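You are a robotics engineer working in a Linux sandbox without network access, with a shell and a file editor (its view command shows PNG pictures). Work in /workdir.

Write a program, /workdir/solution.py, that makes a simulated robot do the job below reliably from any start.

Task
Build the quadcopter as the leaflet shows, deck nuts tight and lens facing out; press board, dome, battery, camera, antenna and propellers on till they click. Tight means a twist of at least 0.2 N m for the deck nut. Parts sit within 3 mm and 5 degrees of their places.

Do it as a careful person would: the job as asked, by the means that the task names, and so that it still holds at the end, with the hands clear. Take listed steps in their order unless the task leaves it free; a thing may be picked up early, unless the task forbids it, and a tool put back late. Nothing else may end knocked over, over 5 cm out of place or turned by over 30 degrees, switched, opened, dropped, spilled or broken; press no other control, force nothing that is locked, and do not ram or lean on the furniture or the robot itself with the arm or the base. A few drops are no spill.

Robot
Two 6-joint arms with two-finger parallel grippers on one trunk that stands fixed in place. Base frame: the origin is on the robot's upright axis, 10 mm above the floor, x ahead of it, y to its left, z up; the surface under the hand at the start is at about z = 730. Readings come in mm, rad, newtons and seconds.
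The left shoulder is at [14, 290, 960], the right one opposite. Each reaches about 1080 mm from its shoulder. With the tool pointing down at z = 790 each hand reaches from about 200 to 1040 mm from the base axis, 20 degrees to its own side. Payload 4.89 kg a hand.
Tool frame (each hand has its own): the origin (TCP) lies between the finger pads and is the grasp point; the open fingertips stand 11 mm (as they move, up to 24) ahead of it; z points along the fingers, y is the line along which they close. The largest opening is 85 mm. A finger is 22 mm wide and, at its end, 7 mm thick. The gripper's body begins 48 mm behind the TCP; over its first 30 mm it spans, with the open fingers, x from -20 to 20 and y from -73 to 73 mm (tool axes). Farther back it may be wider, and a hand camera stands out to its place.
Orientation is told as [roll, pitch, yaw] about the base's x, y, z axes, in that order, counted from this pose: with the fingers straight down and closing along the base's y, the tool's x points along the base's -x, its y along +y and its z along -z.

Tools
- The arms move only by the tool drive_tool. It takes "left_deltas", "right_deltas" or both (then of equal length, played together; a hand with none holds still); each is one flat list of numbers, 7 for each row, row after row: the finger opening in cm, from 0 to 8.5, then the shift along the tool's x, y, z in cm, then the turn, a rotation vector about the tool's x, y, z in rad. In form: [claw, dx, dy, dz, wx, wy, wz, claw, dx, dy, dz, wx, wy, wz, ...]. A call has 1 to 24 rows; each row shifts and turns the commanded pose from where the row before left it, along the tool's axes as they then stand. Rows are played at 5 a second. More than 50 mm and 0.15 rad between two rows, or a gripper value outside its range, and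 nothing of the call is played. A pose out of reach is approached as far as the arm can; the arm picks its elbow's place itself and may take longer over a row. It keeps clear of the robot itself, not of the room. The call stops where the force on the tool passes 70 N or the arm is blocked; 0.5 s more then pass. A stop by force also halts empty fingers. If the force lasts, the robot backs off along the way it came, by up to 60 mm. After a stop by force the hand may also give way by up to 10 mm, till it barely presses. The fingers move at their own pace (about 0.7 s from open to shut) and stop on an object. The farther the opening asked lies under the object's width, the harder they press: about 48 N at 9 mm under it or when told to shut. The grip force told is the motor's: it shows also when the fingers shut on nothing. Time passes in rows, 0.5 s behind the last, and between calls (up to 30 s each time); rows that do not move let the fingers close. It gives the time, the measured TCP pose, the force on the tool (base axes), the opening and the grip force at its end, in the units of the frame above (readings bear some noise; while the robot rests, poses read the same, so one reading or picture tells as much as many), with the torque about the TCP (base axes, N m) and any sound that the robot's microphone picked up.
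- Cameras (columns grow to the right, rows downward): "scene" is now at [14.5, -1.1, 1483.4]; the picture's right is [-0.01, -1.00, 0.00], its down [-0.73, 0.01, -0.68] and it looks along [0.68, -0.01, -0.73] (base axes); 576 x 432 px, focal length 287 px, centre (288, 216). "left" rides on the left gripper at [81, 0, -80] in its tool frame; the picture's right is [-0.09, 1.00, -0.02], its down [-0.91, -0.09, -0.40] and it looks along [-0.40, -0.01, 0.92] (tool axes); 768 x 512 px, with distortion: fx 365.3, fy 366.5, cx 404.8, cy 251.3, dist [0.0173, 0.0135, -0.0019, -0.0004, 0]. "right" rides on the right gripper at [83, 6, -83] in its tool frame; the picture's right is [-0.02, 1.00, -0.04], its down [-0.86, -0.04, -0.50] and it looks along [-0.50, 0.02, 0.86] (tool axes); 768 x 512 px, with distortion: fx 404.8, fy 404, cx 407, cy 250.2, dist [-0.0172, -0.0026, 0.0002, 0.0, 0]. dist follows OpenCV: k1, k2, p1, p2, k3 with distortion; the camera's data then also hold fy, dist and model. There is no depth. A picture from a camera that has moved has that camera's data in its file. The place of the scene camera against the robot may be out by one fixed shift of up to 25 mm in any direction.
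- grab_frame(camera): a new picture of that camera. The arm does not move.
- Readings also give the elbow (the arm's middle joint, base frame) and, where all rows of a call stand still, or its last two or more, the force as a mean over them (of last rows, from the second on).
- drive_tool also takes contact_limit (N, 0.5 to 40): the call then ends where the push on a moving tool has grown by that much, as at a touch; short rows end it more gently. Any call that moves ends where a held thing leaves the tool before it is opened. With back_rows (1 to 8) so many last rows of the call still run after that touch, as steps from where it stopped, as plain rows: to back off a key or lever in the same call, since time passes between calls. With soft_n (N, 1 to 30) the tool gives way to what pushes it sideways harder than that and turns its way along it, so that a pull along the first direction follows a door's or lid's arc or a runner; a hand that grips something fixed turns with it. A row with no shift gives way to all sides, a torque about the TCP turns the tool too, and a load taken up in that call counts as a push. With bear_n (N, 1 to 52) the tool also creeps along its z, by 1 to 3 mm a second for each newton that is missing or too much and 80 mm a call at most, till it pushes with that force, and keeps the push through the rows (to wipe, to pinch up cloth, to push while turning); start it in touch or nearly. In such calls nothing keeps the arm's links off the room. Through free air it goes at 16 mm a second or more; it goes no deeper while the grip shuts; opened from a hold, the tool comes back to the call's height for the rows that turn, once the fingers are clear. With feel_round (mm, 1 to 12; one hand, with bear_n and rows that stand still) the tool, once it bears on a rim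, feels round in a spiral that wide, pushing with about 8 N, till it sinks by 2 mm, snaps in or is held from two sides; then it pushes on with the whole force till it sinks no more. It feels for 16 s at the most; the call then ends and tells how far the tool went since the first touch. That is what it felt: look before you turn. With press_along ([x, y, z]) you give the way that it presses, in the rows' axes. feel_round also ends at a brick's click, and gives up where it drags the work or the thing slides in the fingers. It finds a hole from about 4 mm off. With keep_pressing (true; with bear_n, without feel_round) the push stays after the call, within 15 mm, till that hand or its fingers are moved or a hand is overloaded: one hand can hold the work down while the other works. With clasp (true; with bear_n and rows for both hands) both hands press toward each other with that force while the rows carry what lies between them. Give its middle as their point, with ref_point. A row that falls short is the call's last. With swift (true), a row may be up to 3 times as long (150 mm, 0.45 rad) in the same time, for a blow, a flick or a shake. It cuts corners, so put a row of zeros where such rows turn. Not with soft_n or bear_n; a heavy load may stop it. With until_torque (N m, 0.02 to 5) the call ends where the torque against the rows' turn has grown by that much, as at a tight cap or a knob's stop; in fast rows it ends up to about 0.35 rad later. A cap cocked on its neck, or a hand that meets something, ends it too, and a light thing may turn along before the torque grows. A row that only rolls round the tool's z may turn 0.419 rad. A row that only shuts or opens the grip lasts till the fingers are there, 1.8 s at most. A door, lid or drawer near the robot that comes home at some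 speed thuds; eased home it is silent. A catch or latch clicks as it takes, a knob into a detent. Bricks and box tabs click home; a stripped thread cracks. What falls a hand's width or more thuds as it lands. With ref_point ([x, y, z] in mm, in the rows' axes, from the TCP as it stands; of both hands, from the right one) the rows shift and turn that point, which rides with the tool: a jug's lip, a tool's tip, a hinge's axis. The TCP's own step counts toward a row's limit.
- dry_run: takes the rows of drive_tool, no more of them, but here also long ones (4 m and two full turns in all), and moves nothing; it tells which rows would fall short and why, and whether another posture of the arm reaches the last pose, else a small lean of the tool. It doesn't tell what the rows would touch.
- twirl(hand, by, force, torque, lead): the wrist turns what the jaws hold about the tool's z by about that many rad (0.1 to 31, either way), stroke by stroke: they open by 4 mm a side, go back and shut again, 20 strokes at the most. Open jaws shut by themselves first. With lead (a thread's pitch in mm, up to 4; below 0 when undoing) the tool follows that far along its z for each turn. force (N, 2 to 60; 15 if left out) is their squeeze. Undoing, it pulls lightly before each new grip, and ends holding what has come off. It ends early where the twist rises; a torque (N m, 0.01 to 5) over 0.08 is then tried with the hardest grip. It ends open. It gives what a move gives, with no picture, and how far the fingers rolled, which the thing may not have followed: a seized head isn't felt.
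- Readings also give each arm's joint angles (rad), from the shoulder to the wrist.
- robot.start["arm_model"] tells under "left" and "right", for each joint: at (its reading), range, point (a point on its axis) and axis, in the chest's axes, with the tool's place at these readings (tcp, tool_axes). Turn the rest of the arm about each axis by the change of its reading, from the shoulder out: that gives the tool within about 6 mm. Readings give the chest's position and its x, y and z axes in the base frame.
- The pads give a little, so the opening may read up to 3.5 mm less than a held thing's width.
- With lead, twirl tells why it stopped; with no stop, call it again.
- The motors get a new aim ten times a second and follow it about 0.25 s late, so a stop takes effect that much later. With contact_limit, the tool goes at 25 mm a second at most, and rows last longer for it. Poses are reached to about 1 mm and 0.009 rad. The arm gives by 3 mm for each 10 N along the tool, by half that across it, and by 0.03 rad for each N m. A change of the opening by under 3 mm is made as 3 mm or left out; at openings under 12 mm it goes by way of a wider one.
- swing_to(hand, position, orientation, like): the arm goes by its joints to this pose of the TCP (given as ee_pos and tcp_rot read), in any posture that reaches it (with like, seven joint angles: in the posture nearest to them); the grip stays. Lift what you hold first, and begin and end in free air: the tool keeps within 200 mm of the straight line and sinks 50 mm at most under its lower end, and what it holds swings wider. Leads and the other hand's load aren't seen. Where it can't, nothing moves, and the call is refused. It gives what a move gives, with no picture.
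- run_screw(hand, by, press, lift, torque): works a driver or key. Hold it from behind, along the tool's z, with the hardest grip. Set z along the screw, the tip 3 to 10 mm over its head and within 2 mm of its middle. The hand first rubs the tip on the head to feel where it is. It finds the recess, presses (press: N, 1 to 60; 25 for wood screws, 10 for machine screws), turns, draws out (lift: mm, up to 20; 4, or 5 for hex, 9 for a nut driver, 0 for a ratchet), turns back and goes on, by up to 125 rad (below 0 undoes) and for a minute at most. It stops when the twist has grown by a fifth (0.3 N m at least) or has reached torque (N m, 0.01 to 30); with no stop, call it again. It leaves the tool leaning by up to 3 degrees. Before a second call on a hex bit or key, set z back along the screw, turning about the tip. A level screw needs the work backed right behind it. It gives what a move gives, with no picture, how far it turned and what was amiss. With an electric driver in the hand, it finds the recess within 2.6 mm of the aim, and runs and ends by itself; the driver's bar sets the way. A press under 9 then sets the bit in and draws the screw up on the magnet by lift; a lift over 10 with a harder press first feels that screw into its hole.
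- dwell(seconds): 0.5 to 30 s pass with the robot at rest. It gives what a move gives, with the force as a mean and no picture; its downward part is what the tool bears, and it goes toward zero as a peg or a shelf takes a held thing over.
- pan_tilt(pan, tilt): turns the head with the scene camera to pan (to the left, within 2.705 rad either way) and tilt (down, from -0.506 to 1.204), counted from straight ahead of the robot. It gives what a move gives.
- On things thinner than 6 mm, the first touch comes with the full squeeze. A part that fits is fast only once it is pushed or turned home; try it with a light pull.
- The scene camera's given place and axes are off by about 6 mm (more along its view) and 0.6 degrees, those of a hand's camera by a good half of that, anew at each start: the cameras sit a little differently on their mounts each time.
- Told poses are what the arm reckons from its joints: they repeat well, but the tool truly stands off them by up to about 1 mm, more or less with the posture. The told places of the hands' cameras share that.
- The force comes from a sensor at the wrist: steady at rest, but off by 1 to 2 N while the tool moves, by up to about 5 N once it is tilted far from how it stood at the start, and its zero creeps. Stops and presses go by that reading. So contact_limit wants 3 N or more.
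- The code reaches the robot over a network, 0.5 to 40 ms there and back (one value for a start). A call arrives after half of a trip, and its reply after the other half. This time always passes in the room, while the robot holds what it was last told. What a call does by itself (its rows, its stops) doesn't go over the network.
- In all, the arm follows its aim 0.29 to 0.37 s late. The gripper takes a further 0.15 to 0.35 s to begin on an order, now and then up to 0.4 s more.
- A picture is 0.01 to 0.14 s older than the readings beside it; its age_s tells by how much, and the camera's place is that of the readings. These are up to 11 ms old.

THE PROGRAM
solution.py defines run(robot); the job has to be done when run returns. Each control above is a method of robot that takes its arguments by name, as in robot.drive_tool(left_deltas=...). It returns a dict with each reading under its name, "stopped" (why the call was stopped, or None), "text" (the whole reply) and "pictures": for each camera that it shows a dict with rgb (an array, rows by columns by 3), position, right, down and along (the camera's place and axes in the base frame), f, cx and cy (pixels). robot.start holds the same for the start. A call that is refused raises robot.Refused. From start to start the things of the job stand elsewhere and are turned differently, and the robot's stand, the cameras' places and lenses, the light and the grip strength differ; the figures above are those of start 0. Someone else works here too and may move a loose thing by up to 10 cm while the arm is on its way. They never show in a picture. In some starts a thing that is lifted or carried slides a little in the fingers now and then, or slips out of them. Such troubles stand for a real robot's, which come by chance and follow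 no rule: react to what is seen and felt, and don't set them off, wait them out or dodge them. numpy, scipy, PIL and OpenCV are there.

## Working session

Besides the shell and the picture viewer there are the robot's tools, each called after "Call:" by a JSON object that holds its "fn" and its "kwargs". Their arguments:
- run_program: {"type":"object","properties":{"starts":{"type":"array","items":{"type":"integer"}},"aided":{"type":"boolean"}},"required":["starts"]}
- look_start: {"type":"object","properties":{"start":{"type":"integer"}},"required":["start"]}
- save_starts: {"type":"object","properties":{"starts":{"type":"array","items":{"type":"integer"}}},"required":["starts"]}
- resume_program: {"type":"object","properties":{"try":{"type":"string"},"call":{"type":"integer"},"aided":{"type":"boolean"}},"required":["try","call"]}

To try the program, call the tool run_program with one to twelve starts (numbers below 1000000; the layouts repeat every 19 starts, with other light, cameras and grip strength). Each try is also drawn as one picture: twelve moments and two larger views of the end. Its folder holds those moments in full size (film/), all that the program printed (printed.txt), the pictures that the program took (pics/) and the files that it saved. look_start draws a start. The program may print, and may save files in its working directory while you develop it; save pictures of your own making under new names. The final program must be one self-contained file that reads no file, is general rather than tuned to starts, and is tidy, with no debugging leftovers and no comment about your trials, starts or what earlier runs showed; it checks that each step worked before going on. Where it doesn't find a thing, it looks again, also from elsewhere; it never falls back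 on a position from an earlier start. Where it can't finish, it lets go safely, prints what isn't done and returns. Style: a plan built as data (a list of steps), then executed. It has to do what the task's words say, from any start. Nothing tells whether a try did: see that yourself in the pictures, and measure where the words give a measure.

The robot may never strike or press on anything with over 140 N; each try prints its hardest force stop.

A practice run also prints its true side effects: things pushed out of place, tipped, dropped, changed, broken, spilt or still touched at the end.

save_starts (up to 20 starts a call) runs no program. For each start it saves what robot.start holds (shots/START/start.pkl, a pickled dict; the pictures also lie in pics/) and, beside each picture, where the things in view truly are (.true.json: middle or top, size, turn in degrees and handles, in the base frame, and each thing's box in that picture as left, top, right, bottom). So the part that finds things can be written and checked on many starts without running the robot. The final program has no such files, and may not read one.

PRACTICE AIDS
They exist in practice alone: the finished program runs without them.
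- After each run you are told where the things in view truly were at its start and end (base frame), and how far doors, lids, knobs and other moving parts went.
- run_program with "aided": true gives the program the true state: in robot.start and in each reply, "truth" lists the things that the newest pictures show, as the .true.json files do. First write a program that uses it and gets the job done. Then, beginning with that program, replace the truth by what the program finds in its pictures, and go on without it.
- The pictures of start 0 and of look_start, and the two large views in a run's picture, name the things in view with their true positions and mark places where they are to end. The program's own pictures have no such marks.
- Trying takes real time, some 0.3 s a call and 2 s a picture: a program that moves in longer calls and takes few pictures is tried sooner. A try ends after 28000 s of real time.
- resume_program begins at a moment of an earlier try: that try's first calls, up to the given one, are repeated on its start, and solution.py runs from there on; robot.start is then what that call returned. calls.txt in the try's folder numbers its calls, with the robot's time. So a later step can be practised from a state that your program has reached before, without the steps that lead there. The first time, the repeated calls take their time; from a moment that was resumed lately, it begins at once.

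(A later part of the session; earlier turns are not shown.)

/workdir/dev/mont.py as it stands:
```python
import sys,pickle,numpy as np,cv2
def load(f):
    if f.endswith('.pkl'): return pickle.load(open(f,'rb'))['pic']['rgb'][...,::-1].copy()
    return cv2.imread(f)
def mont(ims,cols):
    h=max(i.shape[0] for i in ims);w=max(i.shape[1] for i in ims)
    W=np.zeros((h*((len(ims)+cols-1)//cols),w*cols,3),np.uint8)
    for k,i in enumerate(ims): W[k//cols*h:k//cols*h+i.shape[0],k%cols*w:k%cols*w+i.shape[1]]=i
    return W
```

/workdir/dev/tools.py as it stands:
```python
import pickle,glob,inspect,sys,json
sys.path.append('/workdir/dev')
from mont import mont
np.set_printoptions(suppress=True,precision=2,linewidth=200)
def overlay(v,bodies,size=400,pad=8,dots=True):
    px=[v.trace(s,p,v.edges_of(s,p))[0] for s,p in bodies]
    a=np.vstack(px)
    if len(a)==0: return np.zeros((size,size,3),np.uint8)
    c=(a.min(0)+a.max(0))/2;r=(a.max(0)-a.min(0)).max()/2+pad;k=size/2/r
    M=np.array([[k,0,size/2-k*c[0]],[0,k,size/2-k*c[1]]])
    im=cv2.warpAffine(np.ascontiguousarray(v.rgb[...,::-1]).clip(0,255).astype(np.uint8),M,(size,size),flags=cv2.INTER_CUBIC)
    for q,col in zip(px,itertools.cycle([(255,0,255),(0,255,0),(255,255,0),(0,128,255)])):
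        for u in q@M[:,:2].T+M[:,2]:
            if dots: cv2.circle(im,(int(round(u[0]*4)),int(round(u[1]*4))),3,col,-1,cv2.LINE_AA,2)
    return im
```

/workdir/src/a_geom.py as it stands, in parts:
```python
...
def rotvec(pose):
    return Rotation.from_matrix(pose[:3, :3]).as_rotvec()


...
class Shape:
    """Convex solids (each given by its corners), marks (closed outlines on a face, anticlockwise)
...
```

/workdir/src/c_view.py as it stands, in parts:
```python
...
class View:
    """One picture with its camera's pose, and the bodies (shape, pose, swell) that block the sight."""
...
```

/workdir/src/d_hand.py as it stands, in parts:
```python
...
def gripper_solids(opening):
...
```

Call:
{"fn": "run_program", "kwargs": {"starts": [21,23,25,32,33,34], "aided": true}}

```text
start 21: the program ran to its end; ended at 93 s after 51 calls; force stops 0; side effects: none; picture: runs/010_start21/film.png
truly, at the start (base frame, mm): quadcopter frame middle [619.0, -103.0, 746.0], turned -76.0 degrees; red motor arm middle [554.0, 372.0, 747.0], turned 16.0 degrees; yellow motor arm middle [751.0, 264.0, 747.0], turned 11.0 degrees; red motor arm middle [503.0, 43.0, 747.0], turned -92.0 degrees; yellow motor arm middle [632.0, 98.0, 747.0], turned -80.0 degrees; deck plate middle [732.0, 36.0, 745.0], turned -121.0 degrees; deck nut middle [802.0, 151.0, 737.0], turned -155.0 degrees; deck nut middle [502.0, -260.0, 737.0], turned 35.0 degrees; flight board middle [734.0, 19.0, 736.0], turned 162.0 degrees; clear dome middle [804.0, -70.0, 747.0], turned 168.0 degrees; flight battery middle [491.0, -190.0, 740.0], turned 63.0 degrees; flight camera middle [485.0, -101.0, 741.0], turned -102.0 degrees; stub antenna middle [658.0, 286.0, 737.0],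 turned 54.0 degrees; red propeller middle [607.0, -437.0, 738.0], turned -9.0 degrees; yellow propeller middle [609.0, -341.0, 738.0], turned 40.0 degrees; red propeller middle [735.0, -298.0, 738.0], turned -163.0 degrees
truly, at the end (base frame, mm): quadcopter frame middle [619.0, -103.0, 746.0], turned -76.0 degrees; red motor arm middle [554.0, 372.0, 747.0], turned 16.0 degrees; yellow motor arm middle [751.0, 264.0, 747.0], turned 11.0 degrees; red motor arm middle [503.0, 43.0, 747.0], turned -92.0 degrees; yellow motor arm middle [632.0, 98.0, 747.0], turned -80.0 degrees; deck plate middle [732.0, 36.0, 745.0], turned -121.0 degrees; deck nut middle [502.0, -260.0, 737.0], turned 35.0 degrees; flight board middle [734.0, 19.0, 736.0], turned 162.0 degrees; clear dome middle [804.0, -70.0, 747.0], turned 168.0 degrees; flight battery middle [491.0, -190.0, 740.0], turned 63.0 degrees; flight camera middle [485.0, -101.0, 741.0], turned -102.0 degrees; red propeller middle [607.0, -437.0, 738.0], turned -9.0 degrees; yellow propeller middle [609.0, -341.0, 738.0], turned 40.0 degrees; red propeller middle [735.0, -298.0, 738.0], turned -163.0 degrees; yellow propeller middle [527.0, -358.0, 738.0], turned 58.0 degrees
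[1]     . l 3.2 [ 329.3  559.6 1020.1] F [ 0.1 -0.2  0.6] Tz -0.01 w 85.1 0.1  
[2]     . r 5.3 [ 700.2 -420.  1019.9] F [0.1 0.3 0.3] Tz -0.01 w 85.1 0.0  
[4]     . r 7.6 [ 700.6 -150.1 1020.3] F [ 0.3 -0.4  0. ] Tz 0.0 w 85.1 0.1  
[6]     . r 10.0 [ 689.7  120.1 1020.4] F [-0.3  0.1 -0.2] Tz 0.0 w 85.1 0.1  
[8]     . r 12.0 [ 480.1   60.3 1019.8] F [ 0.5  0.4 -0.5] Tz 0.0 w 85.1 0.0  
[10]     . r 14.3 [ 480.2 -220.3 1020.5] F [-0.3  0.4 -0.2] Tz -0.02 w 85.1 0.0  
[12]     . r 16.7 [ 479.9 -500.6 1020.5] F [ 0.1  0.  -0.2] Tz 0.0 w 85.1 0.0  
[14]     . r 19.1 [ 599.8 -249.9 1020.2] F [-0.6  0.3 -0.3] Tz -0.04 w 85.1 0.1  
[16]     . r 22.1 [ 330.3 -559.3 1019.6] F [ 0.   0.  -0.2] Tz -0.01 w 85.1 0.0  
[17]     . l 24.9 [ 700.   420.1 1020. ] F [-0.5 -0.5  0.2] Tz 0.01 w 85.1 0.0  
[19]     . l 27.3 [ 699.4  150.8 1019.8] F [-0.5 -0.2  0.3] Tz 0.01 w 85.1 0.1  
[21]     . l 29.7 [ 690.1 -119.4 1019.5] F [0.1 0.3 0.5] Tz 0.0 w 85.1 0.0  
[23]     . l 31.7 [ 479.8  -59.4 1019.3] F [ 0.4 -0.2  0.4] Tz 0.0 w 85.1 0.0  
[25]     . l 34.0 [ 479.3  220.2 1019.1] F [ 0.4 -0.5  0.8] Tz 0.0 w 85.1 0.0  
[27]     . l 36.4 [ 479.7  500.6 1020.2] F [-0.1 -0.8  1. ] Tz 0.0 w 85.1 0.1  
[29]     . l 38.2 [ 329.5  560.  1020.3] F [ 0.  -0.3  0.4] Tz 0.0 w 85.1 0.1  
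[30]     . r 42.5 [ 619.8 -121.1  873. ] F [-0.1  0.2 -0.2] Tz 0.03 w 85.1 0.0  
[32]     . r 46.9 [593.6 -83.1 870.6] F [0.4 0.  0.3] Tz 0.01 w 85.1 0.0  
[34]     . r 51.3 [ 668.5 -103.9  864.9] F [0.2 0.  0.3] Tz 0.01 w 85.1 0.0  
[36]     . r 55.6 [ 594.9 -125.3  870.1] F [-1.   1.  -0.4] Tz -0.1 w 85.1 0.0  
[38]     . r 60.0 [621.8 -85.1 873.5] F [0.  0.  0.6] Tz 0.02 w 85.1 0.2  
[40]     . r 64.6 [ 330.3 -560.5 1019.3] F [ 0.2  0.8 -0.1] Tz -0.01 w 85.1 0.1  
[41]     . l 70.2 [ 624.8 -121.7  874.2] F [-0.2  0.1  0.5] Tz 0.0 w 85.1 0.1  
[43]     . l 74.5 [596.6 -79.1 871.6] F [ 0.9 -1.3  0.3] Tz 0.02 w 85.1 0.1  
[45]     . l 78.9 [669.6 -98.9 865.3] F [-0.4  0.1  0.7] Tz 0.01 w 85.1 0.2  
[47]     . l 83.3 [ 592.3 -121.   872.5] F [-0.1  0.5  1.2] Tz -0.04 w 85.1 0.0  
[49]     . l 87.7 [617.2 -83.6 874.7] F [0.  0.1 1.2] Tz 0.0 w 85.1 0.0  
[51]     . l 92.9 [ 329.4  559.1 1018.6] F [ 0.5 -0.6  0.6] Tz -0.02 w 85.1 0.1

start 23: the program ran to its end; ended at 91 s after 51 calls; force stops 0; side effects: none; picture: runs/010_start23/film.png
truly, at the start (base frame, mm): quadcopter frame middle [668.0, 18.0, 754.0], turned -103.0 degrees; red motor arm middle [653.0, 407.0, 755.0], turned -37.0 degrees; yellow motor arm middle [641.0, 264.0, 761.0], turned -5.0 degrees; red motor arm middle [632.0, 205.0, 761.0], turned -9.0 degrees; yellow motor arm middle [553.0, 265.0, 755.0], turned 91.0 degrees; deck plate middle [824.0, 315.0, 746.0], turned -67.0 degrees; deck nut middle [722.0, 128.0, 745.0], turned 170.0 degrees; deck nut middle [858.0, 76.0, 745.0], turned -161.0 degrees; flight board middle [757.0, 100.0, 744.0], turned 92.0 degrees; clear dome middle [879.0, -63.0, 755.0], turned -167.0 degrees; flight battery middle [807.0, -388.0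, 749.0], turned -98.0 degrees; flight camera middle [748.0, -140.0, 749.0], turned 147.0 degrees; stub antenna middle [559.0, 153.0, 745.0], turned 118.0 degrees; red propeller middle [796.0, -152.0, 747.0], turned 115.0 degrees; yellow propeller middle [580.0, -381.0, 747.0], turned 3.0 degrees; red propeller middle [743.0, -186.0, 747.0], turned -36.0 degrees
truly, at the end (base frame, mm): quadcopter frame middle [668.0, 18.0, 754.0], turned -103.0 degrees; red motor arm middle [653.0, 407.0, 755.0], turned -37.0 degrees; yellow motor arm middle [641.0, 264.0, 761.0], turned -5.0 degrees; red motor arm middle [632.0, 205.0, 761.0], turned -9.0 degrees; yellow motor arm middle [553.0, 265.0, 755.0], turned 91.0 degrees; deck plate middle [824.0, 315.0, 746.0], turned -67.0 degrees; deck nut middle [722.0, 128.0, 745.0], turned 170.0 degrees; deck nut middle [858.0, 76.0, 745.0], turned -161.0 degrees; flight board middle [757.0, 100.0, 744.0], turned 92.0 degrees; clear dome middle [879.0, -63.0, 755.0], turned -167.0 degrees; flight battery middle [807.0, -388.0, 749.0], turned -98.0 degrees; flight camera middle [748.0, -140.0, 749.0], turned 147.0 degrees; stub antenna middle [559.0, 153.0, 745.0], turned 118.0 degrees; red propeller middle [796.0, -152.0, 747.0], turned 115.0 degrees; yellow propeller middle [580.0, -381.0, 747.0], turned 3.0 degrees; red propeller middle [743.0, -186.0, 747.0], turned -36.0 degrees
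[1]     . l 2.9 [ 330.2  559.4 1019.9] F [-0.3  0.7 -1.1] Tz 0.01 w 85.1 0.0  
[2]     . r 5.4 [ 700.  -420.7 1020.1] F [-0.4  0.2 -0.1] Tz -0.01 w 85.1 0.1  
[4]     . r 7.8 [ 699.9 -150.  1020. ] F [-0.1 -1.   0.2] Tz 0.01 w 85.1 0.1  
[6]     . r 10.1 [ 690.1  120.6 1020.1] F [ 0.2 -0.4  0.2] Tz 0.0 w 85.1 0.0  
[8]     . r 12.1 [ 479.9   60.1 1019.7] F [0.2 0.3 0.1] Tz 0.0 w 85.1 0.0  
[10]     . r 14.4 [ 480.1 -220.6 1019.7] F [ 0.1  0.3 -0.2] Tz 0.0 w 85.1 0.0  
[12]     . r 16.8 [ 480.1 -500.1 1020.2] F [-0.3  0.   0.3] Tz 0.0 w 85.1 0.1  
[14]     . r 19.1 [ 600.8 -250.2 1020.1] F [-1.2 -1.1 -1.4] Tz 0.03 w 85.1 0.1  
[16]     . r 22.1 [ 329.7 -560.  1020.3] F [-0.3 -0.3 -0.2] Tz 0.0 w 85.1 0.0  
[17]     . l 25.0 [ 700.1  420.1 1019.5] F [ 0.   0.2 -1.3] Tz 0.0 w 85.1 0.1  
[19]     . l 27.3 [ 699.8  150.5 1020. ] F [ 0.   0.8 -0.9] Tz 0.01 w 85.1 0.0  
[21]     . l 29.8 [ 690.3 -119.6 1020.3] F [-1.3  0.1  0.1] Tz 0.0 w 85.1 0.0  
[23]     . l 31.7 [ 480.1  -59.7 1020.3] F [-0.3  0.3 -0.3] Tz 0.01 w 85.1 0.0  
[25]     . l 34.0 [ 480.   220.6 1020. ] F [-0.7  0.  -0.6] Tz 0.0 w 85.1 0.1  
[27]     . l 36.4 [ 480.   500.6 1019.9] F [-0.9  0.2 -0.1] Tz 0.0 w 85.1 0.0  
[29]     . l 38.1 [ 330.3  559.3 1019.9] F [-0.2  0.2 -0.4] Tz 0.0 w 85.1 0.0  
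[30]     . r 43.1 [664.8  -1.5 882.9] F [-0.5  0.1  0.6] Tz 0.01 w 85.1 0.2  
[32]     . r 47.0 [640.1  35.6 880.4] F [-0.5 -0.7 -1. ] Tz 0.03 w 85.1 0.0  
[34]     . r 51.3 [717.8  12.7 874.4] F [-0.2  0.6  0.8] Tz 0.06 w 85.1 0.1  
[36]     . r 55.4 [645.8  -7.2 880.9] F [-1.  0.  0.] Tz -0.05 w 85.1 0.0  
[38]     . r 59.4 [674.9  36.7 883.4] F [-0.1  0.   0.5] Tz 0.0 w 85.1 0.0  
[40]     . r 64.6 [ 329.  -559.7 1018.6] F [-0.5  0.2  0.4] Tz 0.0 w 85.1 0.1  
[41]     . l 69.5 [665.7  -0.3 885.6] F [-0.6 -0.2  0.1] Tz 0.02 w 85.1 0.0  
[43]     . l 73.4 [639.3  37.4 882.2] F [ 0.2  0.9 -0.6] Tz -0.03 w 85.1 0.2  
[45]     . l 77.7 [718.2  13.5 876.9] F [-0.7  0.8 -0.3] Tz 0.06 w 85.1 0.1  
[47]     . l 81.9 [644.7  -7.4 881.9] F [-0.4 -0.4  0.1] Tz 0.01 w 85.1 0.1  
[49]     . l 85.8 [674.2  35.5 884.9] F [-0.7  0.8  0. ] Tz 0.03 w 85.1 0.1  
[51]     . l 90.8 [ 329.7  559.4 1020.4] F [-0.8 -0.6 -1. ] Tz 0.01 w 85.1 0.1

start 25: the program ran to its end; ended at 89 s after 51 calls; force stops 0; side effects: none; picture: runs/010_start25/film.png
truly, at the start (base frame, mm): quadcopter frame middle [578.0, 62.0, 753.0], turned 85.0 degrees; red motor arm middle [421.0, 164.0, 754.0], turned -61.0 degrees; yellow motor arm middle [496.0, 324.0, 759.0], turned 5.0 degrees; red motor arm middle [615.0, 522.0, 754.0], turned -61.0 degrees; yellow motor arm middle [384.0, 325.0, 754.0], turned 75.0 degrees; deck plate middle [759.0, 220.0, 744.0], turned -83.0 degrees; deck nut middle [817.0, -103.0, 744.0], turned 145.0 degrees; deck nut middle [503.0, -220.0, 744.0], turned -109.0 degrees; flight board middle [740.0, 336.0, 742.0], turned -66.0 degrees; clear dome middle [601.0, -288.0, 753.0], turned -86.0 degrees; flight battery middle [729.0, 52.0,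 747.0], turned -94.0 degrees; flight camera middle [718.0, -26.0, 748.0], turned -117.0 degrees; stub antenna middle [486.0, 480.0, 744.0], turned 106.0 degrees; red propeller middle [615.0, -156.0, 745.0], turned -52.0 degrees; yellow propeller middle [582.0, -56.0, 745.0], turned 115.0 degrees; red propeller middle [518.0, -168.0, 745.0], turned 12.0 degrees
truly, at the end (base frame, mm): quadcopter frame middle [578.0, 62.0, 753.0], turned 85.0 degrees; red motor arm middle [421.0, 164.0, 754.0], turned -61.0 degrees; yellow motor arm middle [496.0, 324.0, 759.0], turned 5.0 degrees; red motor arm middle [615.0, 522.0, 754.0], turned -61.0 degrees; yellow motor arm middle [384.0, 325.0, 754.0], turned 75.0 degrees; deck plate middle [759.0, 220.0, 744.0], turned -83.0 degrees; deck nut middle [503.0, -220.0, 744.0], turned -109.0 degrees; flight board middle [740.0, 336.0, 742.0], turned -66.0 degrees; clear dome middle [601.0, -288.0, 753.0], turned -86.0 degrees; flight battery middle [729.0, 52.0, 747.0], turned -94.0 degrees; flight camera middle [718.0, -26.0, 748.0], turned -117.0 degrees; stub antenna middle [486.0, 480.0, 744.0], turned 106.0 degrees; red propeller middle [615.0, -156.0, 745.0], turned -52.0 degrees; yellow propeller middle [582.0, -56.0, 745.0], turned 115.0 degrees; red propeller middle [518.0, -168.0, 745.0], turned 12.0 degrees; yellow propeller middle [419.0, 41.0, 745.0], turned -99.0 degrees
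[1]     . l 2.6 [ 330.3  559.3 1019.7] F [ 0.3 -0.5  0. ] Tz -0.01 w 85.2 0.2  
[2]     . r 5.0 [ 700.  -420.2 1019.9] F [0.3 0.4 0. ] Tz -0.01 w 85.2 0.0  
[4]     . r 7.4 [ 700.2 -149.1 1019.9] F [ 0.1 -0.6 -0.1] Tz 0.01 w 85.2 0.0  
[6]     . r 9.7 [ 689.9  120.  1020.4] F [ 0.  -0.5 -0.3] Tz 0.0 w 85.2 0.1  
[8]     . r 11.6 [ 479.1   59.9 1020.3] F [0.6 0.4 0.1] Tz 0.0 w 85.2 0.0  
[10]     . r 14.0 [ 479.6 -219.6 1020.2] F [ 0.2  0.1 -0.2] Tz -0.01 w 85.2 0.1  
[12]     . r 16.3 [ 479.1 -500.5 1020.6] F [ 0.2  0.3 -0.1] Tz -0.01 w 85.2 0.1  
[14]     . r 18.7 [ 599.7 -249.7 1019.4] F [ 0.7 -2.3  0.7] Tz 0.18 w 85.2 0.1  
[16]     . r 21.6 [ 329.4 -559.5 1020.1] F [0.2 0.  0.2] Tz -0.01 w 85.2 0.0  
[17]     . l 24.4 [ 699.1  419.8 1019.6] F [-0.6  0.   0. ] Tz 0.02 w 85.2 0.0  
[19]     . l 26.7 [ 699.5  150.6 1020.1] F [-0.4  0.2 -0.3] Tz 0.01 w 85.2 0.1  
[21]     . l 29.0 [ 689.2 -119.9 1020.1] F [-0.1  0.1 -0.1] Tz 0.01 w 85.2 0.1  
[23]     . l 31.0 [ 479.8  -58.6 1019.8] F [ 0.4  0.2 -0.6] Tz 0.0 w 85.2 0.1  
[25]     . l 33.3 [ 480.6  220.3 1019.3] F [-0.2 -0.5 -0.4] Tz 0.0 w 85.2 0.0  
[27]     . l 35.7 [ 480.2  500.3 1019.9] F [-0.1 -0.3 -0.4] Tz 0.0 w 85.2 0.1  
[29]     . l 37.4 [ 329.8  559.8 1019.8] F [ 0.3 -0.2 -0.2] Tz 0.0 w 85.2 0.2  
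[30]     . r 42.1 [578.1  43.2 883.7] F [0.3 0.1 0.8] Tz 0.01 w 85.2 0.0  
[32]     . r 46.1 [551.4  83.4 880.6] F [-0.2 -0.9  1.2] Tz 0.06 w 85.2 0.1  
[34]     . r 50.2 [628.1  61.4 874.8] F [-0.7  0.9  0.2] Tz 0.04 w 85.2 0.0  
[36]     . r 54.4 [551.8  40.3 880.1] F [ 1.3 -1.4  0.5] Tz 0.13 w 85.2 0.0  
[38]     . r 58.4 [579.3  80.7 883.9] F [0.1 0.1 0.3] Tz 0.02 w 85.2 0.0  
[40]     . r 63.8 [ 329.6 -560.  1019.4] F [ 0.3 -0.2  0. ] Tz 0.0 w 85.2 0.1  
[41]     . l 68.3 [578.3  39.  880.8] F [-0.2  0.   0.2] Tz 0.01 w 85.2 0.0  
[43]     . l 72.3 [555.2  78.9 880. ] F [ 0.1 -0.1  0. ] Tz -0.03 w 85.2 0.0  
[45]     . l 76.4 [632.5  60.6 871.6] F [-0.2 -0.4  0.4] Tz 0.01 w 85.2 0.1  
[47]     . l 80.6 [557.6  42.1 880.7] F [0.7 0.5 0.1] Tz 0.03 w 85.2 0.1  
[49]     . l 84.6 [581.2  84.7 881.8] F [-0.4  0.1  0.2] Tz 0.01 w 85.2 0.0  
[51]     . l 89.2 [ 329.8  559.9 1019.6] F [0.  0.1 0.3] Tz 0.0 w 85.2 0.0

start 32: the program ran to its end; ended at 91 s after 51 calls; force stops 0; side effects: none; picture: runs/010_start32/film.png
truly, at the start (base frame, mm): quadcopter frame middle [466.0, 20.0, 746.0], turned -3.0 degrees; red motor arm middle [652.0, 222.0, 747.0], turned -4.0 degrees; yellow motor arm middle [459.0, 507.0, 747.0], turned 107.0 degrees; red motor arm middle [529.0, 303.0, 747.0], turned -109.0 degrees; yellow motor arm middle [411.0, 227.0, 747.0], turned 96.0 degrees; deck plate middle [737.0, 364.0, 738.0], turned 5.0 degrees; deck nut middle [789.0, 234.0, 737.0], turned 25.0 degrees; deck nut middle [768.0, 444.0, 737.0], turned -10.0 degrees; flight board middle [563.0, 156.0, 736.0], turned 17.0 degrees; clear dome middle [671.0, -150.0, 747.0], turned -158.0 degrees; flight battery middle [706.0, -3.0, 741.0], turned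 67.0 degrees; flight camera middle [794.0, 6.0, 741.0], turned 103.0 degrees; stub antenna middle [738.0, -110.0, 737.0], turned 142.0 degrees; red propeller middle [496.0, -143.0, 738.0], turned -15.0 degrees; yellow propeller middle [478.0, -292.0, 738.0], turned -6.0 degrees; red propeller middle [597.0, -176.0, 738.0], turned 136.0 degrees
truly, at the end (base frame, mm): quadcopter frame middle [466.0, 20.0, 746.0], turned -3.0 degrees; red motor arm middle [652.0, 222.0, 747.0], turned -4.0 degrees; red motor arm middle [529.0, 303.0, 747.0], turned -109.0 degrees; yellow motor arm middle [411.0, 227.0, 747.0], turned 96.0 degrees; deck plate middle [737.0, 364.0, 738.0], turned 5.0 degrees; deck nut middle [789.0, 234.0, 737.0], turned 25.0 degrees; flight board middle [563.0, 156.0, 736.0], turned 17.0 degrees; clear dome middle [671.0, -150.0, 747.0], turned -158.0 degrees; flight battery middle [706.0, -3.0, 741.0], turned 67.0 degrees; stub antenna middle [738.0, -110.0, 737.0], turned 142.0 degrees; red propeller middle [496.0, -143.0, 738.0], turned -15.0 degrees; yellow propeller middle [478.0, -292.0, 738.0], turned -6.0 degrees; red propeller middle [597.0, -176.0, 738.0], turned 136.0 degrees; yellow propeller middle [579.0, 35.0, 738.0], turned -112.0 degrees; arm rest bar middle [482.0, 390.0, 741.0], turned -140.0 degrees
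[1]     . l 2.8 [ 329.8  559.6 1020. ] F [-0.1 -0.1 -0.2] Tz 0.02 w 85.1 0.1  
[2]     . r 4.8 [ 700.1 -420.3 1019.6] F [-0.4  0.5  0.2] Tz 0.0 w 85.1 0.0  
[4]     . r 7.2 [ 700.2 -149.4 1019.9] F [ 0.1 -0.1 -0.1] Tz 0.0 w 85.1 0.1  
[6]     . r 9.5 [ 690.   120.  1019.8] F [ 0.1 -0.5  0. ] Tz 0.0 w 85.1 0.1  
[8]     . r 11.5 [ 479.6   60.4 1019.8] F [0.2 0.2 0. ] Tz 0.0 w 85.1 0.1  
[10]     . r 13.8 [ 479.3 -220.1 1019.7] F [0.1 0.2 0.2] Tz 0.0 w 85.1 0.2  
[12]     . r 16.2 [ 479.8 -499.8 1019.8] F [0.  0.6 0. ] Tz 0.0 w 85.1 0.1  
[14]     . r 18.5 [ 599.8 -250.3 1019.6] F [-0.8 -1.3  0.9] Tz 0.09 w 85.1 0.0  
[16]     . r 21.5 [ 329.5 -559.3 1019.7] F [0.3 0.6 0. ] Tz 0.0 w 85.1 0.2  
[17]     . l 24.4 [ 699.4  419.9 1019.6] F [ 0.3  0.8 -0.2] Tz 0.0 w 85.1 0.0  
[19]     . l 26.7 [ 699.7  150.3 1019.7] F [-0.1  0.6 -0.2] Tz 0.0 w 85.1 0.1  
[21]     . l 29.1 [ 690.2 -119.8 1019.6] F [ 0.3  0.8 -0.4] Tz 0.0 w 85.1 0.1  
[23]     . l 31.0 [ 479.9  -60.6 1019.1] F [0.7 0.4 0.2] Tz 0.01 w 85.1 0.1  
[25]     . l 33.4 [ 479.2  220.2 1019.8] F [ 0.4 -0.2 -0.4] Tz -0.01 w 85.1 0.0  
[27]     . l 35.7 [ 479.4  499.7 1019.4] F [ 0.2  0.3 -0.2] Tz 0.0 w 85.1 0.1  
[29]     . l 37.5 [ 330.   559.  1019.8] F [ 0.7  0.  -0.5] Tz 0.01 w 85.1 0.0  
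[30]     . r 42.2 [466.9   4.3 872.8] F [-0.1  0.   0.3] Tz 0.0 w 85.1 0.0  
[32]     . r 46.6 [438.6  42.6 869.3] F [-0.5  0.   0.9] Tz 0.0 w 85.1 0.1  
[34]     . r 51.0 [512.3  20.3 865.5] F [0.3 0.3 0.4] Tz 0.02 w 85.1 0.1  
[36]     . r 55.3 [438.8  -2.7 869.9] F [-0.3 -0.7  1.1] Tz 0.03 w 85.1 0.1  
[38]     . r 59.7 [467.1  35.8 874. ] F [-0.1  0.1  0.6] Tz 0.01 w 85.1 0.2  
[40]     . r 64.5 [ 329.4 -560.  1019.5] F [0.2 0.4 0.2] Tz -0.01 w 85.1 0.1  
[41]     . l 69.2 [468.3  -2.7 873.4] F [ 0.9  0.4 -0.1] Tz 0.01 w 85.1 0.0  
[43]     . l 73.5 [444.3  39.  872.9] F [-0.3  1.7  0. ] Tz -0.07 w 85.1 0.1  
[45]     . l 77.9 [520.   20.8 864.1] F [ 0.  -0.2  0. ] Tz 0.01 w 85.1 0.1  
[47]     . l 82.3 [443.8   1.5 873.2] F [-0.2  0.2  0.2] Tz -0.01 w 85.1 0.1  
[49]     . l 86.6 [467.3  42.5 874.9] F [0.5 0.5 0. ] Tz -0.01 w 85.1 0.0  
[51]     . l 91.2 [ 328.6  559.6 1020.4] F [-0.2  0.1  0.1] Tz -0.01 w 85.1 0.0

start 33: the program ran to its end; ended at 90 s after 51 calls; force stops 0; side effects: none; picture: runs/010_start33/film.png
truly, at the start (base frame, mm): quadcopter frame middle [639.0, 107.0, 760.0], turned -92.0 degrees; red motor arm middle [718.0, 549.0, 761.0], turned -71.0 degrees; yellow motor arm middle [614.0, 297.0, 761.0], turned 4.0 degrees; red motor arm middle [697.0, 426.0, 761.0], turned 15.0 degrees; yellow motor arm middle [679.0, 226.0, 761.0], turned -40.0 degrees; deck plate middle [483.0, 261.0, 759.0], turned 138.0 degrees; deck nut middle [835.0, 199.0, 751.0], turned 52.0 degrees; deck nut middle [768.0, 22.0, 751.0], turned 101.0 degrees; flight board middle [788.0, 90.0, 749.0], turned -41.0 degrees; clear dome middle [600.0, -97.0, 761.0], turned 133.0 degrees; flight battery middle [847.0, 15.0, 754.0],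 turned -94.0 degrees; flight camera middle [810.0, -105.0, 755.0], turned 108.0 degrees; stub antenna middle [721.0, -141.0, 751.0], turned -1.0 degrees; red propeller middle [748.0, -288.0, 752.0], turned 26.0 degrees; yellow propeller middle [524.0, 74.0, 752.0], turned 135.0 degrees; red propeller middle [826.0, -206.0, 752.0], turned 35.0 degrees
truly, at the end (base frame, mm): quadcopter frame middle [639.0, 107.0, 760.0], turned -92.0 degrees; red motor arm middle [718.0, 549.0, 761.0], turned -71.0 degrees; yellow motor arm middle [614.0, 297.0, 761.0], turned 4.0 degrees; red motor arm middle [697.0, 426.0, 761.0], turned 15.0 degrees; yellow motor arm middle [679.0, 226.0, 761.0], turned -40.0 degrees; deck plate middle [483.0, 261.0, 759.0], turned 138.0 degrees; deck nut middle [835.0, 199.0, 751.0], turned 52.0 degrees; deck nut middle [768.0, 22.0, 751.0], turned 101.0 degrees; flight board middle [788.0, 90.0, 749.0], turned -41.0 degrees; clear dome middle [600.0, -97.0, 761.0], turned 133.0 degrees; flight battery middle [847.0, 15.0, 754.0], turned -94.0 degrees; flight camera middle [810.0, -105.0, 755.0], turned 108.0 degrees; stub antenna middle [721.0, -141.0, 751.0], turned -1.0 degrees; red propeller middle [748.0, -288.0, 752.0], turned 26.0 degrees; yellow propeller middle [524.0, 74.0, 752.0], turned 135.0 degrees; red propeller middle [826.0, -206.0, 752.0], turned 35.0 degrees
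[1]     . l 2.8 [ 329.5  559.4 1020. ] F [-0.3  0.6  0.2] Tz 0.0 w 85.1 0.0  
[2]     . r 5.2 [ 700.  -420.2 1020.1] F [-0.7  0.4  0.4] Tz 0.01 w 85.1 0.0  
[4]     . r 7.5 [ 699.3 -149.6 1020.3] F [-0.6 -0.5  0.2] Tz 0.01 w 85.1 0.0  
[6]     . r 9.9 [ 689.8  120.2 1020. ] F [-0.3 -0.2  0.2] Tz 0.01 w 85.1 0.0  
[8]     . r 11.9 [ 480.    59.9 1020.2] F [-0.9  0.   0.1] Tz 0.01 w 85.1 0.0  
[10]     . r 14.3 [ 480.2 -220.7 1019.5] F [-0.2  0.4  0.5] Tz 0.01 w 85.1 0.0  
[12]     . r 16.7 [ 480.6 -500.6 1020.2] F [-0.6  0.2  0.6] Tz 0.01 w 85.1 0.0  
[14]     . r 19.1 [ 600.1 -249.9 1019.8] F [-0.3 -1.4  0.6] Tz 0.11 w 85.1 0.1  
[16]     . r 22.2 [ 330.3 -559.7 1020. ] F [-0.6 -0.1  0.4] Tz 0.01 w 85.1 0.1  
[17]     . l 25.1 [ 699.5  420.2 1019.4] F [-0.8  0.1 -0.4] Tz 0.01 w 85.1 0.0  
[19]     . l 27.5 [ 699.4  150.6 1019.8] F [-0.2  1.1 -0.4] Tz 0.0 w 85.1 0.1  
[21]     . l 29.9 [ 690.5 -120.  1019.6] F [ 0.1  1.3 -0.3] Tz 0.0 w 85.1 0.1  
[23]     . l 31.9 [ 480.   -60.5 1019.8] F [-0.1  0.5 -0.6] Tz 0.0 w 85.1 0.0  
[25]     . l 34.3 [ 479.3  219.4 1019.3] F [-0.8  0.  -0.4] Tz 0.01 w 85.1 0.2  
[27]     . l 36.7 [ 478.2  500.3 1020.1] F [-0.8 -0.3  0. ] Tz -0.02 w 85.1 0.1  
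[29]     . l 38.5 [ 330.   559.1 1020. ] F [-0.1  0.6 -0.4] Tz 0.0 w 85.1 0.1  
[30]     . r 43.7 [633.5  88.1 886.8] F [-0.3  0.   0.5] Tz 0.01 w 85.1 0.0  
[32]     . r 47.7 [610.4 124.4 885.6] F [ 0.3 -0.5  0.6] Tz 0.03 w 85.1 0.0  
[34]     . r 51.7 [688.4 101.  880.2] F [-0.9 -0.2  0.6] Tz 0.0 w 85.1 0.1  
[36]     . r 55.7 [617.1  81.6 885.5] F [-0.1 -0.6  1.4] Tz 0.04 w 85.1 0.0  
[38]     . r 59.7 [646.2 125.5 888.4] F [-0.8 -0.8  0.9] Tz -0.01 w 85.1 0.0  
[40]     . r 65.3 [ 329.1 -559.5 1021.8] F [-0.5  0.4 -0.1] Tz 0.0 w 85.1 0.0  
[41]     . l 69.9 [639.2  89.3 889.9] F [-0.7  0.6  0.1] Tz 0.0 w 85.1 0.0  
[43]     . l 73.9 [612.3 128.8 886.9] F [0.2 2.2 1.2] Tz -0.1 w 85.1 0.0  
[45]     . l 77.9 [688.4 105.5 881.6] F [-1.3  0.7  0.2] Tz 0.03 w 85.1 0.0  
[47]     . l 81.9 [613.7  83.6 887.3] F [ 0.2  1.  -0.9] Tz -0.09 w 85.1 0.1  
[49]     . l 86.0 [641.7 123.8 890.8] F [-0.9  0.1  0.3] Tz -0.02 w 85.1 0.0  
[51]     . l 90.4 [ 329.3  559.1 1019.7] F [-0.1  0.3 -0.9] Tz -0.02 w 85.1 0.0

start 34: the program ran to its end; ended at 91 s after 51 calls; force stops 0; side effects: none; picture: runs/010_start34/film.png
truly, at the start (base frame, mm): quadcopter frame middle [651.0, -75.0, 753.0], turned 96.0 degrees; red motor arm middle [609.0, 72.0, 754.0], turned 40.0 degrees; yellow motor arm middle [477.0, 3.0, 754.0], turned 139.0 degrees; red motor arm middle [749.0, 1.0, 754.0], turned -36.0 degrees; yellow motor arm middle [502.0, 170.0, 754.0], turned -95.0 degrees; deck plate middle [797.0, 140.0, 755.0], turned -177.0 degrees; deck nut middle [587.0, -415.0, 744.0], turned 5.0 degrees; flight board middle [757.0, 326.0, 742.0], turned 162.0 degrees; clear dome middle [558.0, -157.0, 754.0], turned 50.0 degrees; flight battery middle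 [466.0, -321.0, 747.0], turned 14.0 degrees; flight camera middle [592.0, -274.0, 748.0], turned -179.0 degrees; stub antenna middle [472.0, -159.0, 744.0], turned -15.0 degrees; red propeller middle [689.0, -500.0, 745.0], turned -79.0 degrees; yellow propeller middle [695.0, -198.0, 745.0], turned 167.0 degrees; red propeller middle [747.0, -311.0, 745.0], turned -122.0 degrees; yellow propeller middle [472.0, -108.0, 745.0], turned 174.0 degrees
truly, at the end (base frame, mm): quadcopter frame middle [651.0, -75.0, 753.0], turned 96.0 degrees; red motor arm middle [609.0, 72.0, 754.0], turned 40.0 degrees; yellow motor arm middle [477.0, 3.0, 754.0], turned 139.0 degrees; red motor arm middle [749.0, 1.0, 754.0], turned -36.0 degrees; yellow motor arm middle [502.0, 170.0, 754.0], turned -95.0 degrees; deck plate middle [797.0, 140.0, 755.0], turned -177.0 degrees; deck nut middle [587.0, -415.0, 744.0], turned 5.0 degrees; flight board middle [757.0, 326.0, 742.0], turned 162.0 degrees; clear dome middle [558.0, -157.0, 754.0], turned 50.0 degrees; flight battery middle [466.0, -321.0, 747.0], turned 14.0 degrees; flight camera middle [592.0, -274.0, 748.0], turned -179.0 degrees; stub antenna middle [472.0, -159.0, 744.0], turned -15.0 degrees; red propeller middle [689.0, -500.0, 745.0], turned -79.0 degrees; yellow propeller middle [695.0, -198.0, 745.0], turned 167.0 degrees; red propeller middle [747.0, -311.0, 745.0], turned -122.0 degrees; yellow propeller middle [472.0, -108.0, 745.0], turned 174.0 degrees
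[1]     . l 3.8 [ 331.1  559.8 1019.4] F [ 0.7  0.2 -0.4] Tz -0.03 w 85.3 0.1  
[2]     . r 5.5 [ 700.2 -420.  1019.5] F [-0.3  0.1  0.5] Tz 0.02 w 85.3 0.0  
[4]     . r 7.8 [ 700.3 -150.2 1019.7] F [-0.1  0.2  0.4] Tz 0.02 w 85.3 0.1  
[6]     . r 10.1 [ 691.   119.8 1020.1] F [-0.2 -0.4  0.2] Tz 0.02 w 85.3 0.0  
[8]     . r 12.0 [ 480.4   60.3 1019.8] F [ 0.1  0.1 -0.1] Tz 0.01 w 85.3 0.1  
[10]     . r 14.3 [ 479.5 -219.9 1019.6] F [0.2 0.6 0. ] Tz 0.03 w 85.3 0.0  
[12]     . r 16.6 [ 479.3 -499.7 1020. ] F [-0.3  0.5  0.2] Tz 0.01 w 85.3 0.1  
[14]     . r 18.9 [ 599.7 -249.9 1019.2] F [ 0.1 -1.2  1.3] Tz 0.07 w 85.3 0.0  
[16]     . r 21.7 [ 329.9 -559.5 1019.6] F [0.2 0.1 0. ] Tz 0.03 w 85.3 0.1  
[17]     . l 24.5 [ 700.1  418.8 1019. ] F [-0.4  0.1 -0.1] Tz 0.0 w 85.3 0.0  
[19]     . l 26.8 [ 699.5  149.8 1020.5] F [ 0.3 -0.1 -0.2] Tz 0.01 w 85.3 0.1  
[21]     . l 29.1 [ 689.1 -120.3 1020.5] F [-0.6  0.   0.1] Tz 0.01 w 85.3 0.2  
[23]     . l 31.0 [ 479.1  -58.8 1020.8] F [ 0.1 -0.1  0.2] Tz -0.01 w 85.3 0.1  
[25]     . l 33.3 [ 481.6  220.  1019.5] F [-0.5  0.2  0.1] Tz 0.0 w 85.3 0.0  
[27]     . l 35.5 [ 481.4  499.7 1020.8] F [-0.1 -0.3 -0.3] Tz 0.0 w 85.3 0.1  
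[29]     . l 37.2 [ 329.9  559.2 1020. ] F [ 0.1  0.3 -0.1] Tz -0.01 w 85.3 0.0  
[30]     . r 41.7 [658.5 -93.2 879.4] F [-0.2  0.   0.9] Tz 0.03 w 85.3 0.0  
[32]     . r 46.0 [630.8 -49.8 875.9] F [-0.3 -1.2  1.5] Tz 0.05 w 85.3 0.0  
[34]     . r 50.3 [699.8 -68.6 870.4] F [0.2 0.8 0.2] Tz 0.06 w 85.3 0.1  
[36]     . r 54.6 [622.7 -90.4 876. ] F [0.6 0.8 1.2] Tz 0.02 w 85.3 0.0  
[38]     . r 58.9 [646.3 -56.  878.8] F [ 0.  -0.2  0.3] Tz 0.03 w 85.3 0.1  
[40]     . r 63.6 [ 329.1 -559.6 1018.4] F [ 0.2  0.6 -0.1] Tz 0.02 w 85.3 0.1  
[41]     . l 68.9 [652.8 -91.  880.2] F [ 0.2 -0.1  0.2] Tz 0.01 w 85.3 0.1  
[43]     . l 73.1 [625.9 -50.5 877.9] F [0.1 0.3 0.7] Tz -0.02 w 85.3 0.0  
[45]     . l 77.4 [698.  -72.  873.2] F [-0.2  0.2 -0.5] Tz 0.03 w 85.3 0.1  
[47]     . l 81.7 [622.6 -95.5 878. ] F [-0.4  0.3  1.2] Tz -0.01 w 85.3 0.1  
[49]     . l 85.8 [649.8 -58.9 881.7] F [ 0.  -0.2  0.3] Tz 0.0 w 85.3 0.0  
[51]     . l 91.0 [ 329.5  559.1 1020. ] F [ 0.   0.1 -0.2] Tz 0.01 w 85.3 0.1
```

```bash
cd /workdir; ls runs
```

```text
002_start1
003_start0
004_start0
005_start0
006_start0
007_start0
008_start0
009_start0
010_start21
010_start23
010_start25
010_start32
010_start33
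010_start34
```

```bash
cd /workdir && for d in runs/010*; do echo $d $(stat -c %y $d/start.pkl | cut -c12-19) $(stat -c %y $d/log.pkl| cut -c12-19); done; du -sh runs; df -h /workdir | tail -1
cat > dev/load.py <<'EOF'
import os
os.environ['OMP_NUM_THREADS']='1';os.environ['OPENBLAS_NUM_THREADS']='1'
import glob,time
for _f in sorted(glob.glob('/workdir/src/*.py')): exec(compile(open(_f).read(),_f,'exec'))
exec(open('/workdir/dev/tools.py').read())
def dbg(*a): print(*[round(float(x),3) if isinstance(x,(float,np.floating)) else x for x in a])
def P6(T): return np.r_[T[:3,3],np.degrees(rotvec(T))]
def loadv(f):
    d=pickle.load(open(f,'rb'));v=View.__new__(View)
    v.rgb=cv2.imdecode(d['png'],1).astype(np.float32)
    for k in ('told','pose','focal','centre','lens','tool','side','width'): setattr(v,k,d[k])
    v.fields={};v.blockers=[(Shape(gripper_solids(v.width),pitch=50),v.tool,1.0)];v.n=int(f[-8:-4]);return v
def loadrun(d):
    log,seen=pickle.load(open(d+'/log.pkl','rb'));V={}
    for k,n in log: V.setdefault(k,[]).append(loadv(f'{d}/v{n:04d}.pkl'))
    T={}
    for t in seen: T[(t['name'],*t['centre'])]=t
    return V,list(T.values())
def save(n,im): cv2.imwrite(f'/workdir/v/{n}.png',im)
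def bgr(v): return np.ascontiguousarray(v.rgb[...,::-1]).astype(np.uint8)
EOF
python3 - <<'EOF'
exec(open('/workdir/dev/load.py').read())
V,T=loadrun('runs/010_start21')
for t in sorted(T,key=lambda t:t['name']): print(t['name'],t['centre'],t['size'],t['yaw'],t['tilt'],t['foot_top_z'])
save('m1',cv2.resize(mont([bgr(v) for v in V['survey']],3),None,fx=.8,fy=.8,interpolation=cv2.INTER_AREA))
save('m2',cv2.resize(mont([bgr(loadrun(d)[0]['leaf'][0])[::-1,::-1] for d in sorted(glob.glob('runs/010*'))],3),None,fx=.8,fy=.8,interpolation=cv2.INTER_AREA))
EOF
```

```text
runs/010_start21 19:09:06 19:10:24
runs/010_start23 19:08:04 19:09:23
runs/010_start25 19:08:05 19:09:24
runs/010_start32 19:08:04 19:09:24
runs/010_start33 19:09:07 19:10:25
runs/010_start34 19:08:05 19:09:27
439M	runs
/dev/vda        252G  1.9G   80G   3% /
clear dome [804.0, -70.0, 747.0] [47.0, 47.0, 32.0] 168.0 0 [731.0, 762.0]
deck nut [802.0, 151.0, 737.0] [19.0, 19.0, 13.0] -155.0 0 [731.0, 744.0]
deck nut [502.0, -260.0, 737.0] [19.0, 19.0, 13.0] 35.0 0 [731.0, 744.0]
deck plate [732.0, 36.0, 745.0] [52.0, 95.0, 14.0] -121.0 14 [730.0, 761.0]
deck trestle [707.0, 169.0, 751.0] [93.0, 40.0, 12.0] -90.0 90 [731.0, 771.0]
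flight battery [491.0, -190.0, 740.0] [52.0, 22.0, 20.0] 63.0 0 [731.0, 750.0]
flight board [734.0, 19.0, 736.0] [26.0, 26.0, 10.0] 162.0 0 [731.0, 741.0]
flight camera [485.0, -101.0, 741.0] [19.0, 27.0, 21.0] -102.0 0 [731.0, 751.0]
leaflet [953.0, -314.0, 864.0] [424.0, 194.0, 268.0] -97.0 0 [731.0, 998.0]
quadcopter frame [619.0, -103.0, 746.0] [66.0, 174.0, 30.0] -76.0 0 [731.0, 761.0]
red motor arm [554.0, 372.0, 747.0] [101.0, 26.0, 43.0] 16.0 9 [718.0, 776.0]
red motor arm [503.0, 43.0, 747.0] [101.0, 26.0, 43.0] -92.0 9 [718.0, 776.0]
red propeller [607.0, -437.0, 738.0] [84.0, 15.0, 15.0] -9.0 0 [731.0, 746.0]
red propeller [735.0, -298.0, 738.0] [84.0, 15.0, 15.0] -163.0 0 [731.0, 746.0]
stub antenna [658.0, 286.0, 737.0] [14.0, 14.0, 32.0] 54.0 94 [729.0, 745.0]
yellow motor arm [751.0, 264.0, 747.0] [101.0, 26.0, 43.0] 11.0 9 [718.0, 776.0]
yellow motor arm [632.0, 98.0, 747.0] [101.0, 26.0, 43.0] -80.0 9 [718.0, 776.0]
yellow propeller [609.0, -341.0, 738.0] [84.0, 15.0, 15.0] 40.0 0 [731.0, 746.0]
yellow propeller [527.0, -358.0, 738.0] [84.0, 15.0, 15.0] 58.0 0 [731.0, 746.0]
```

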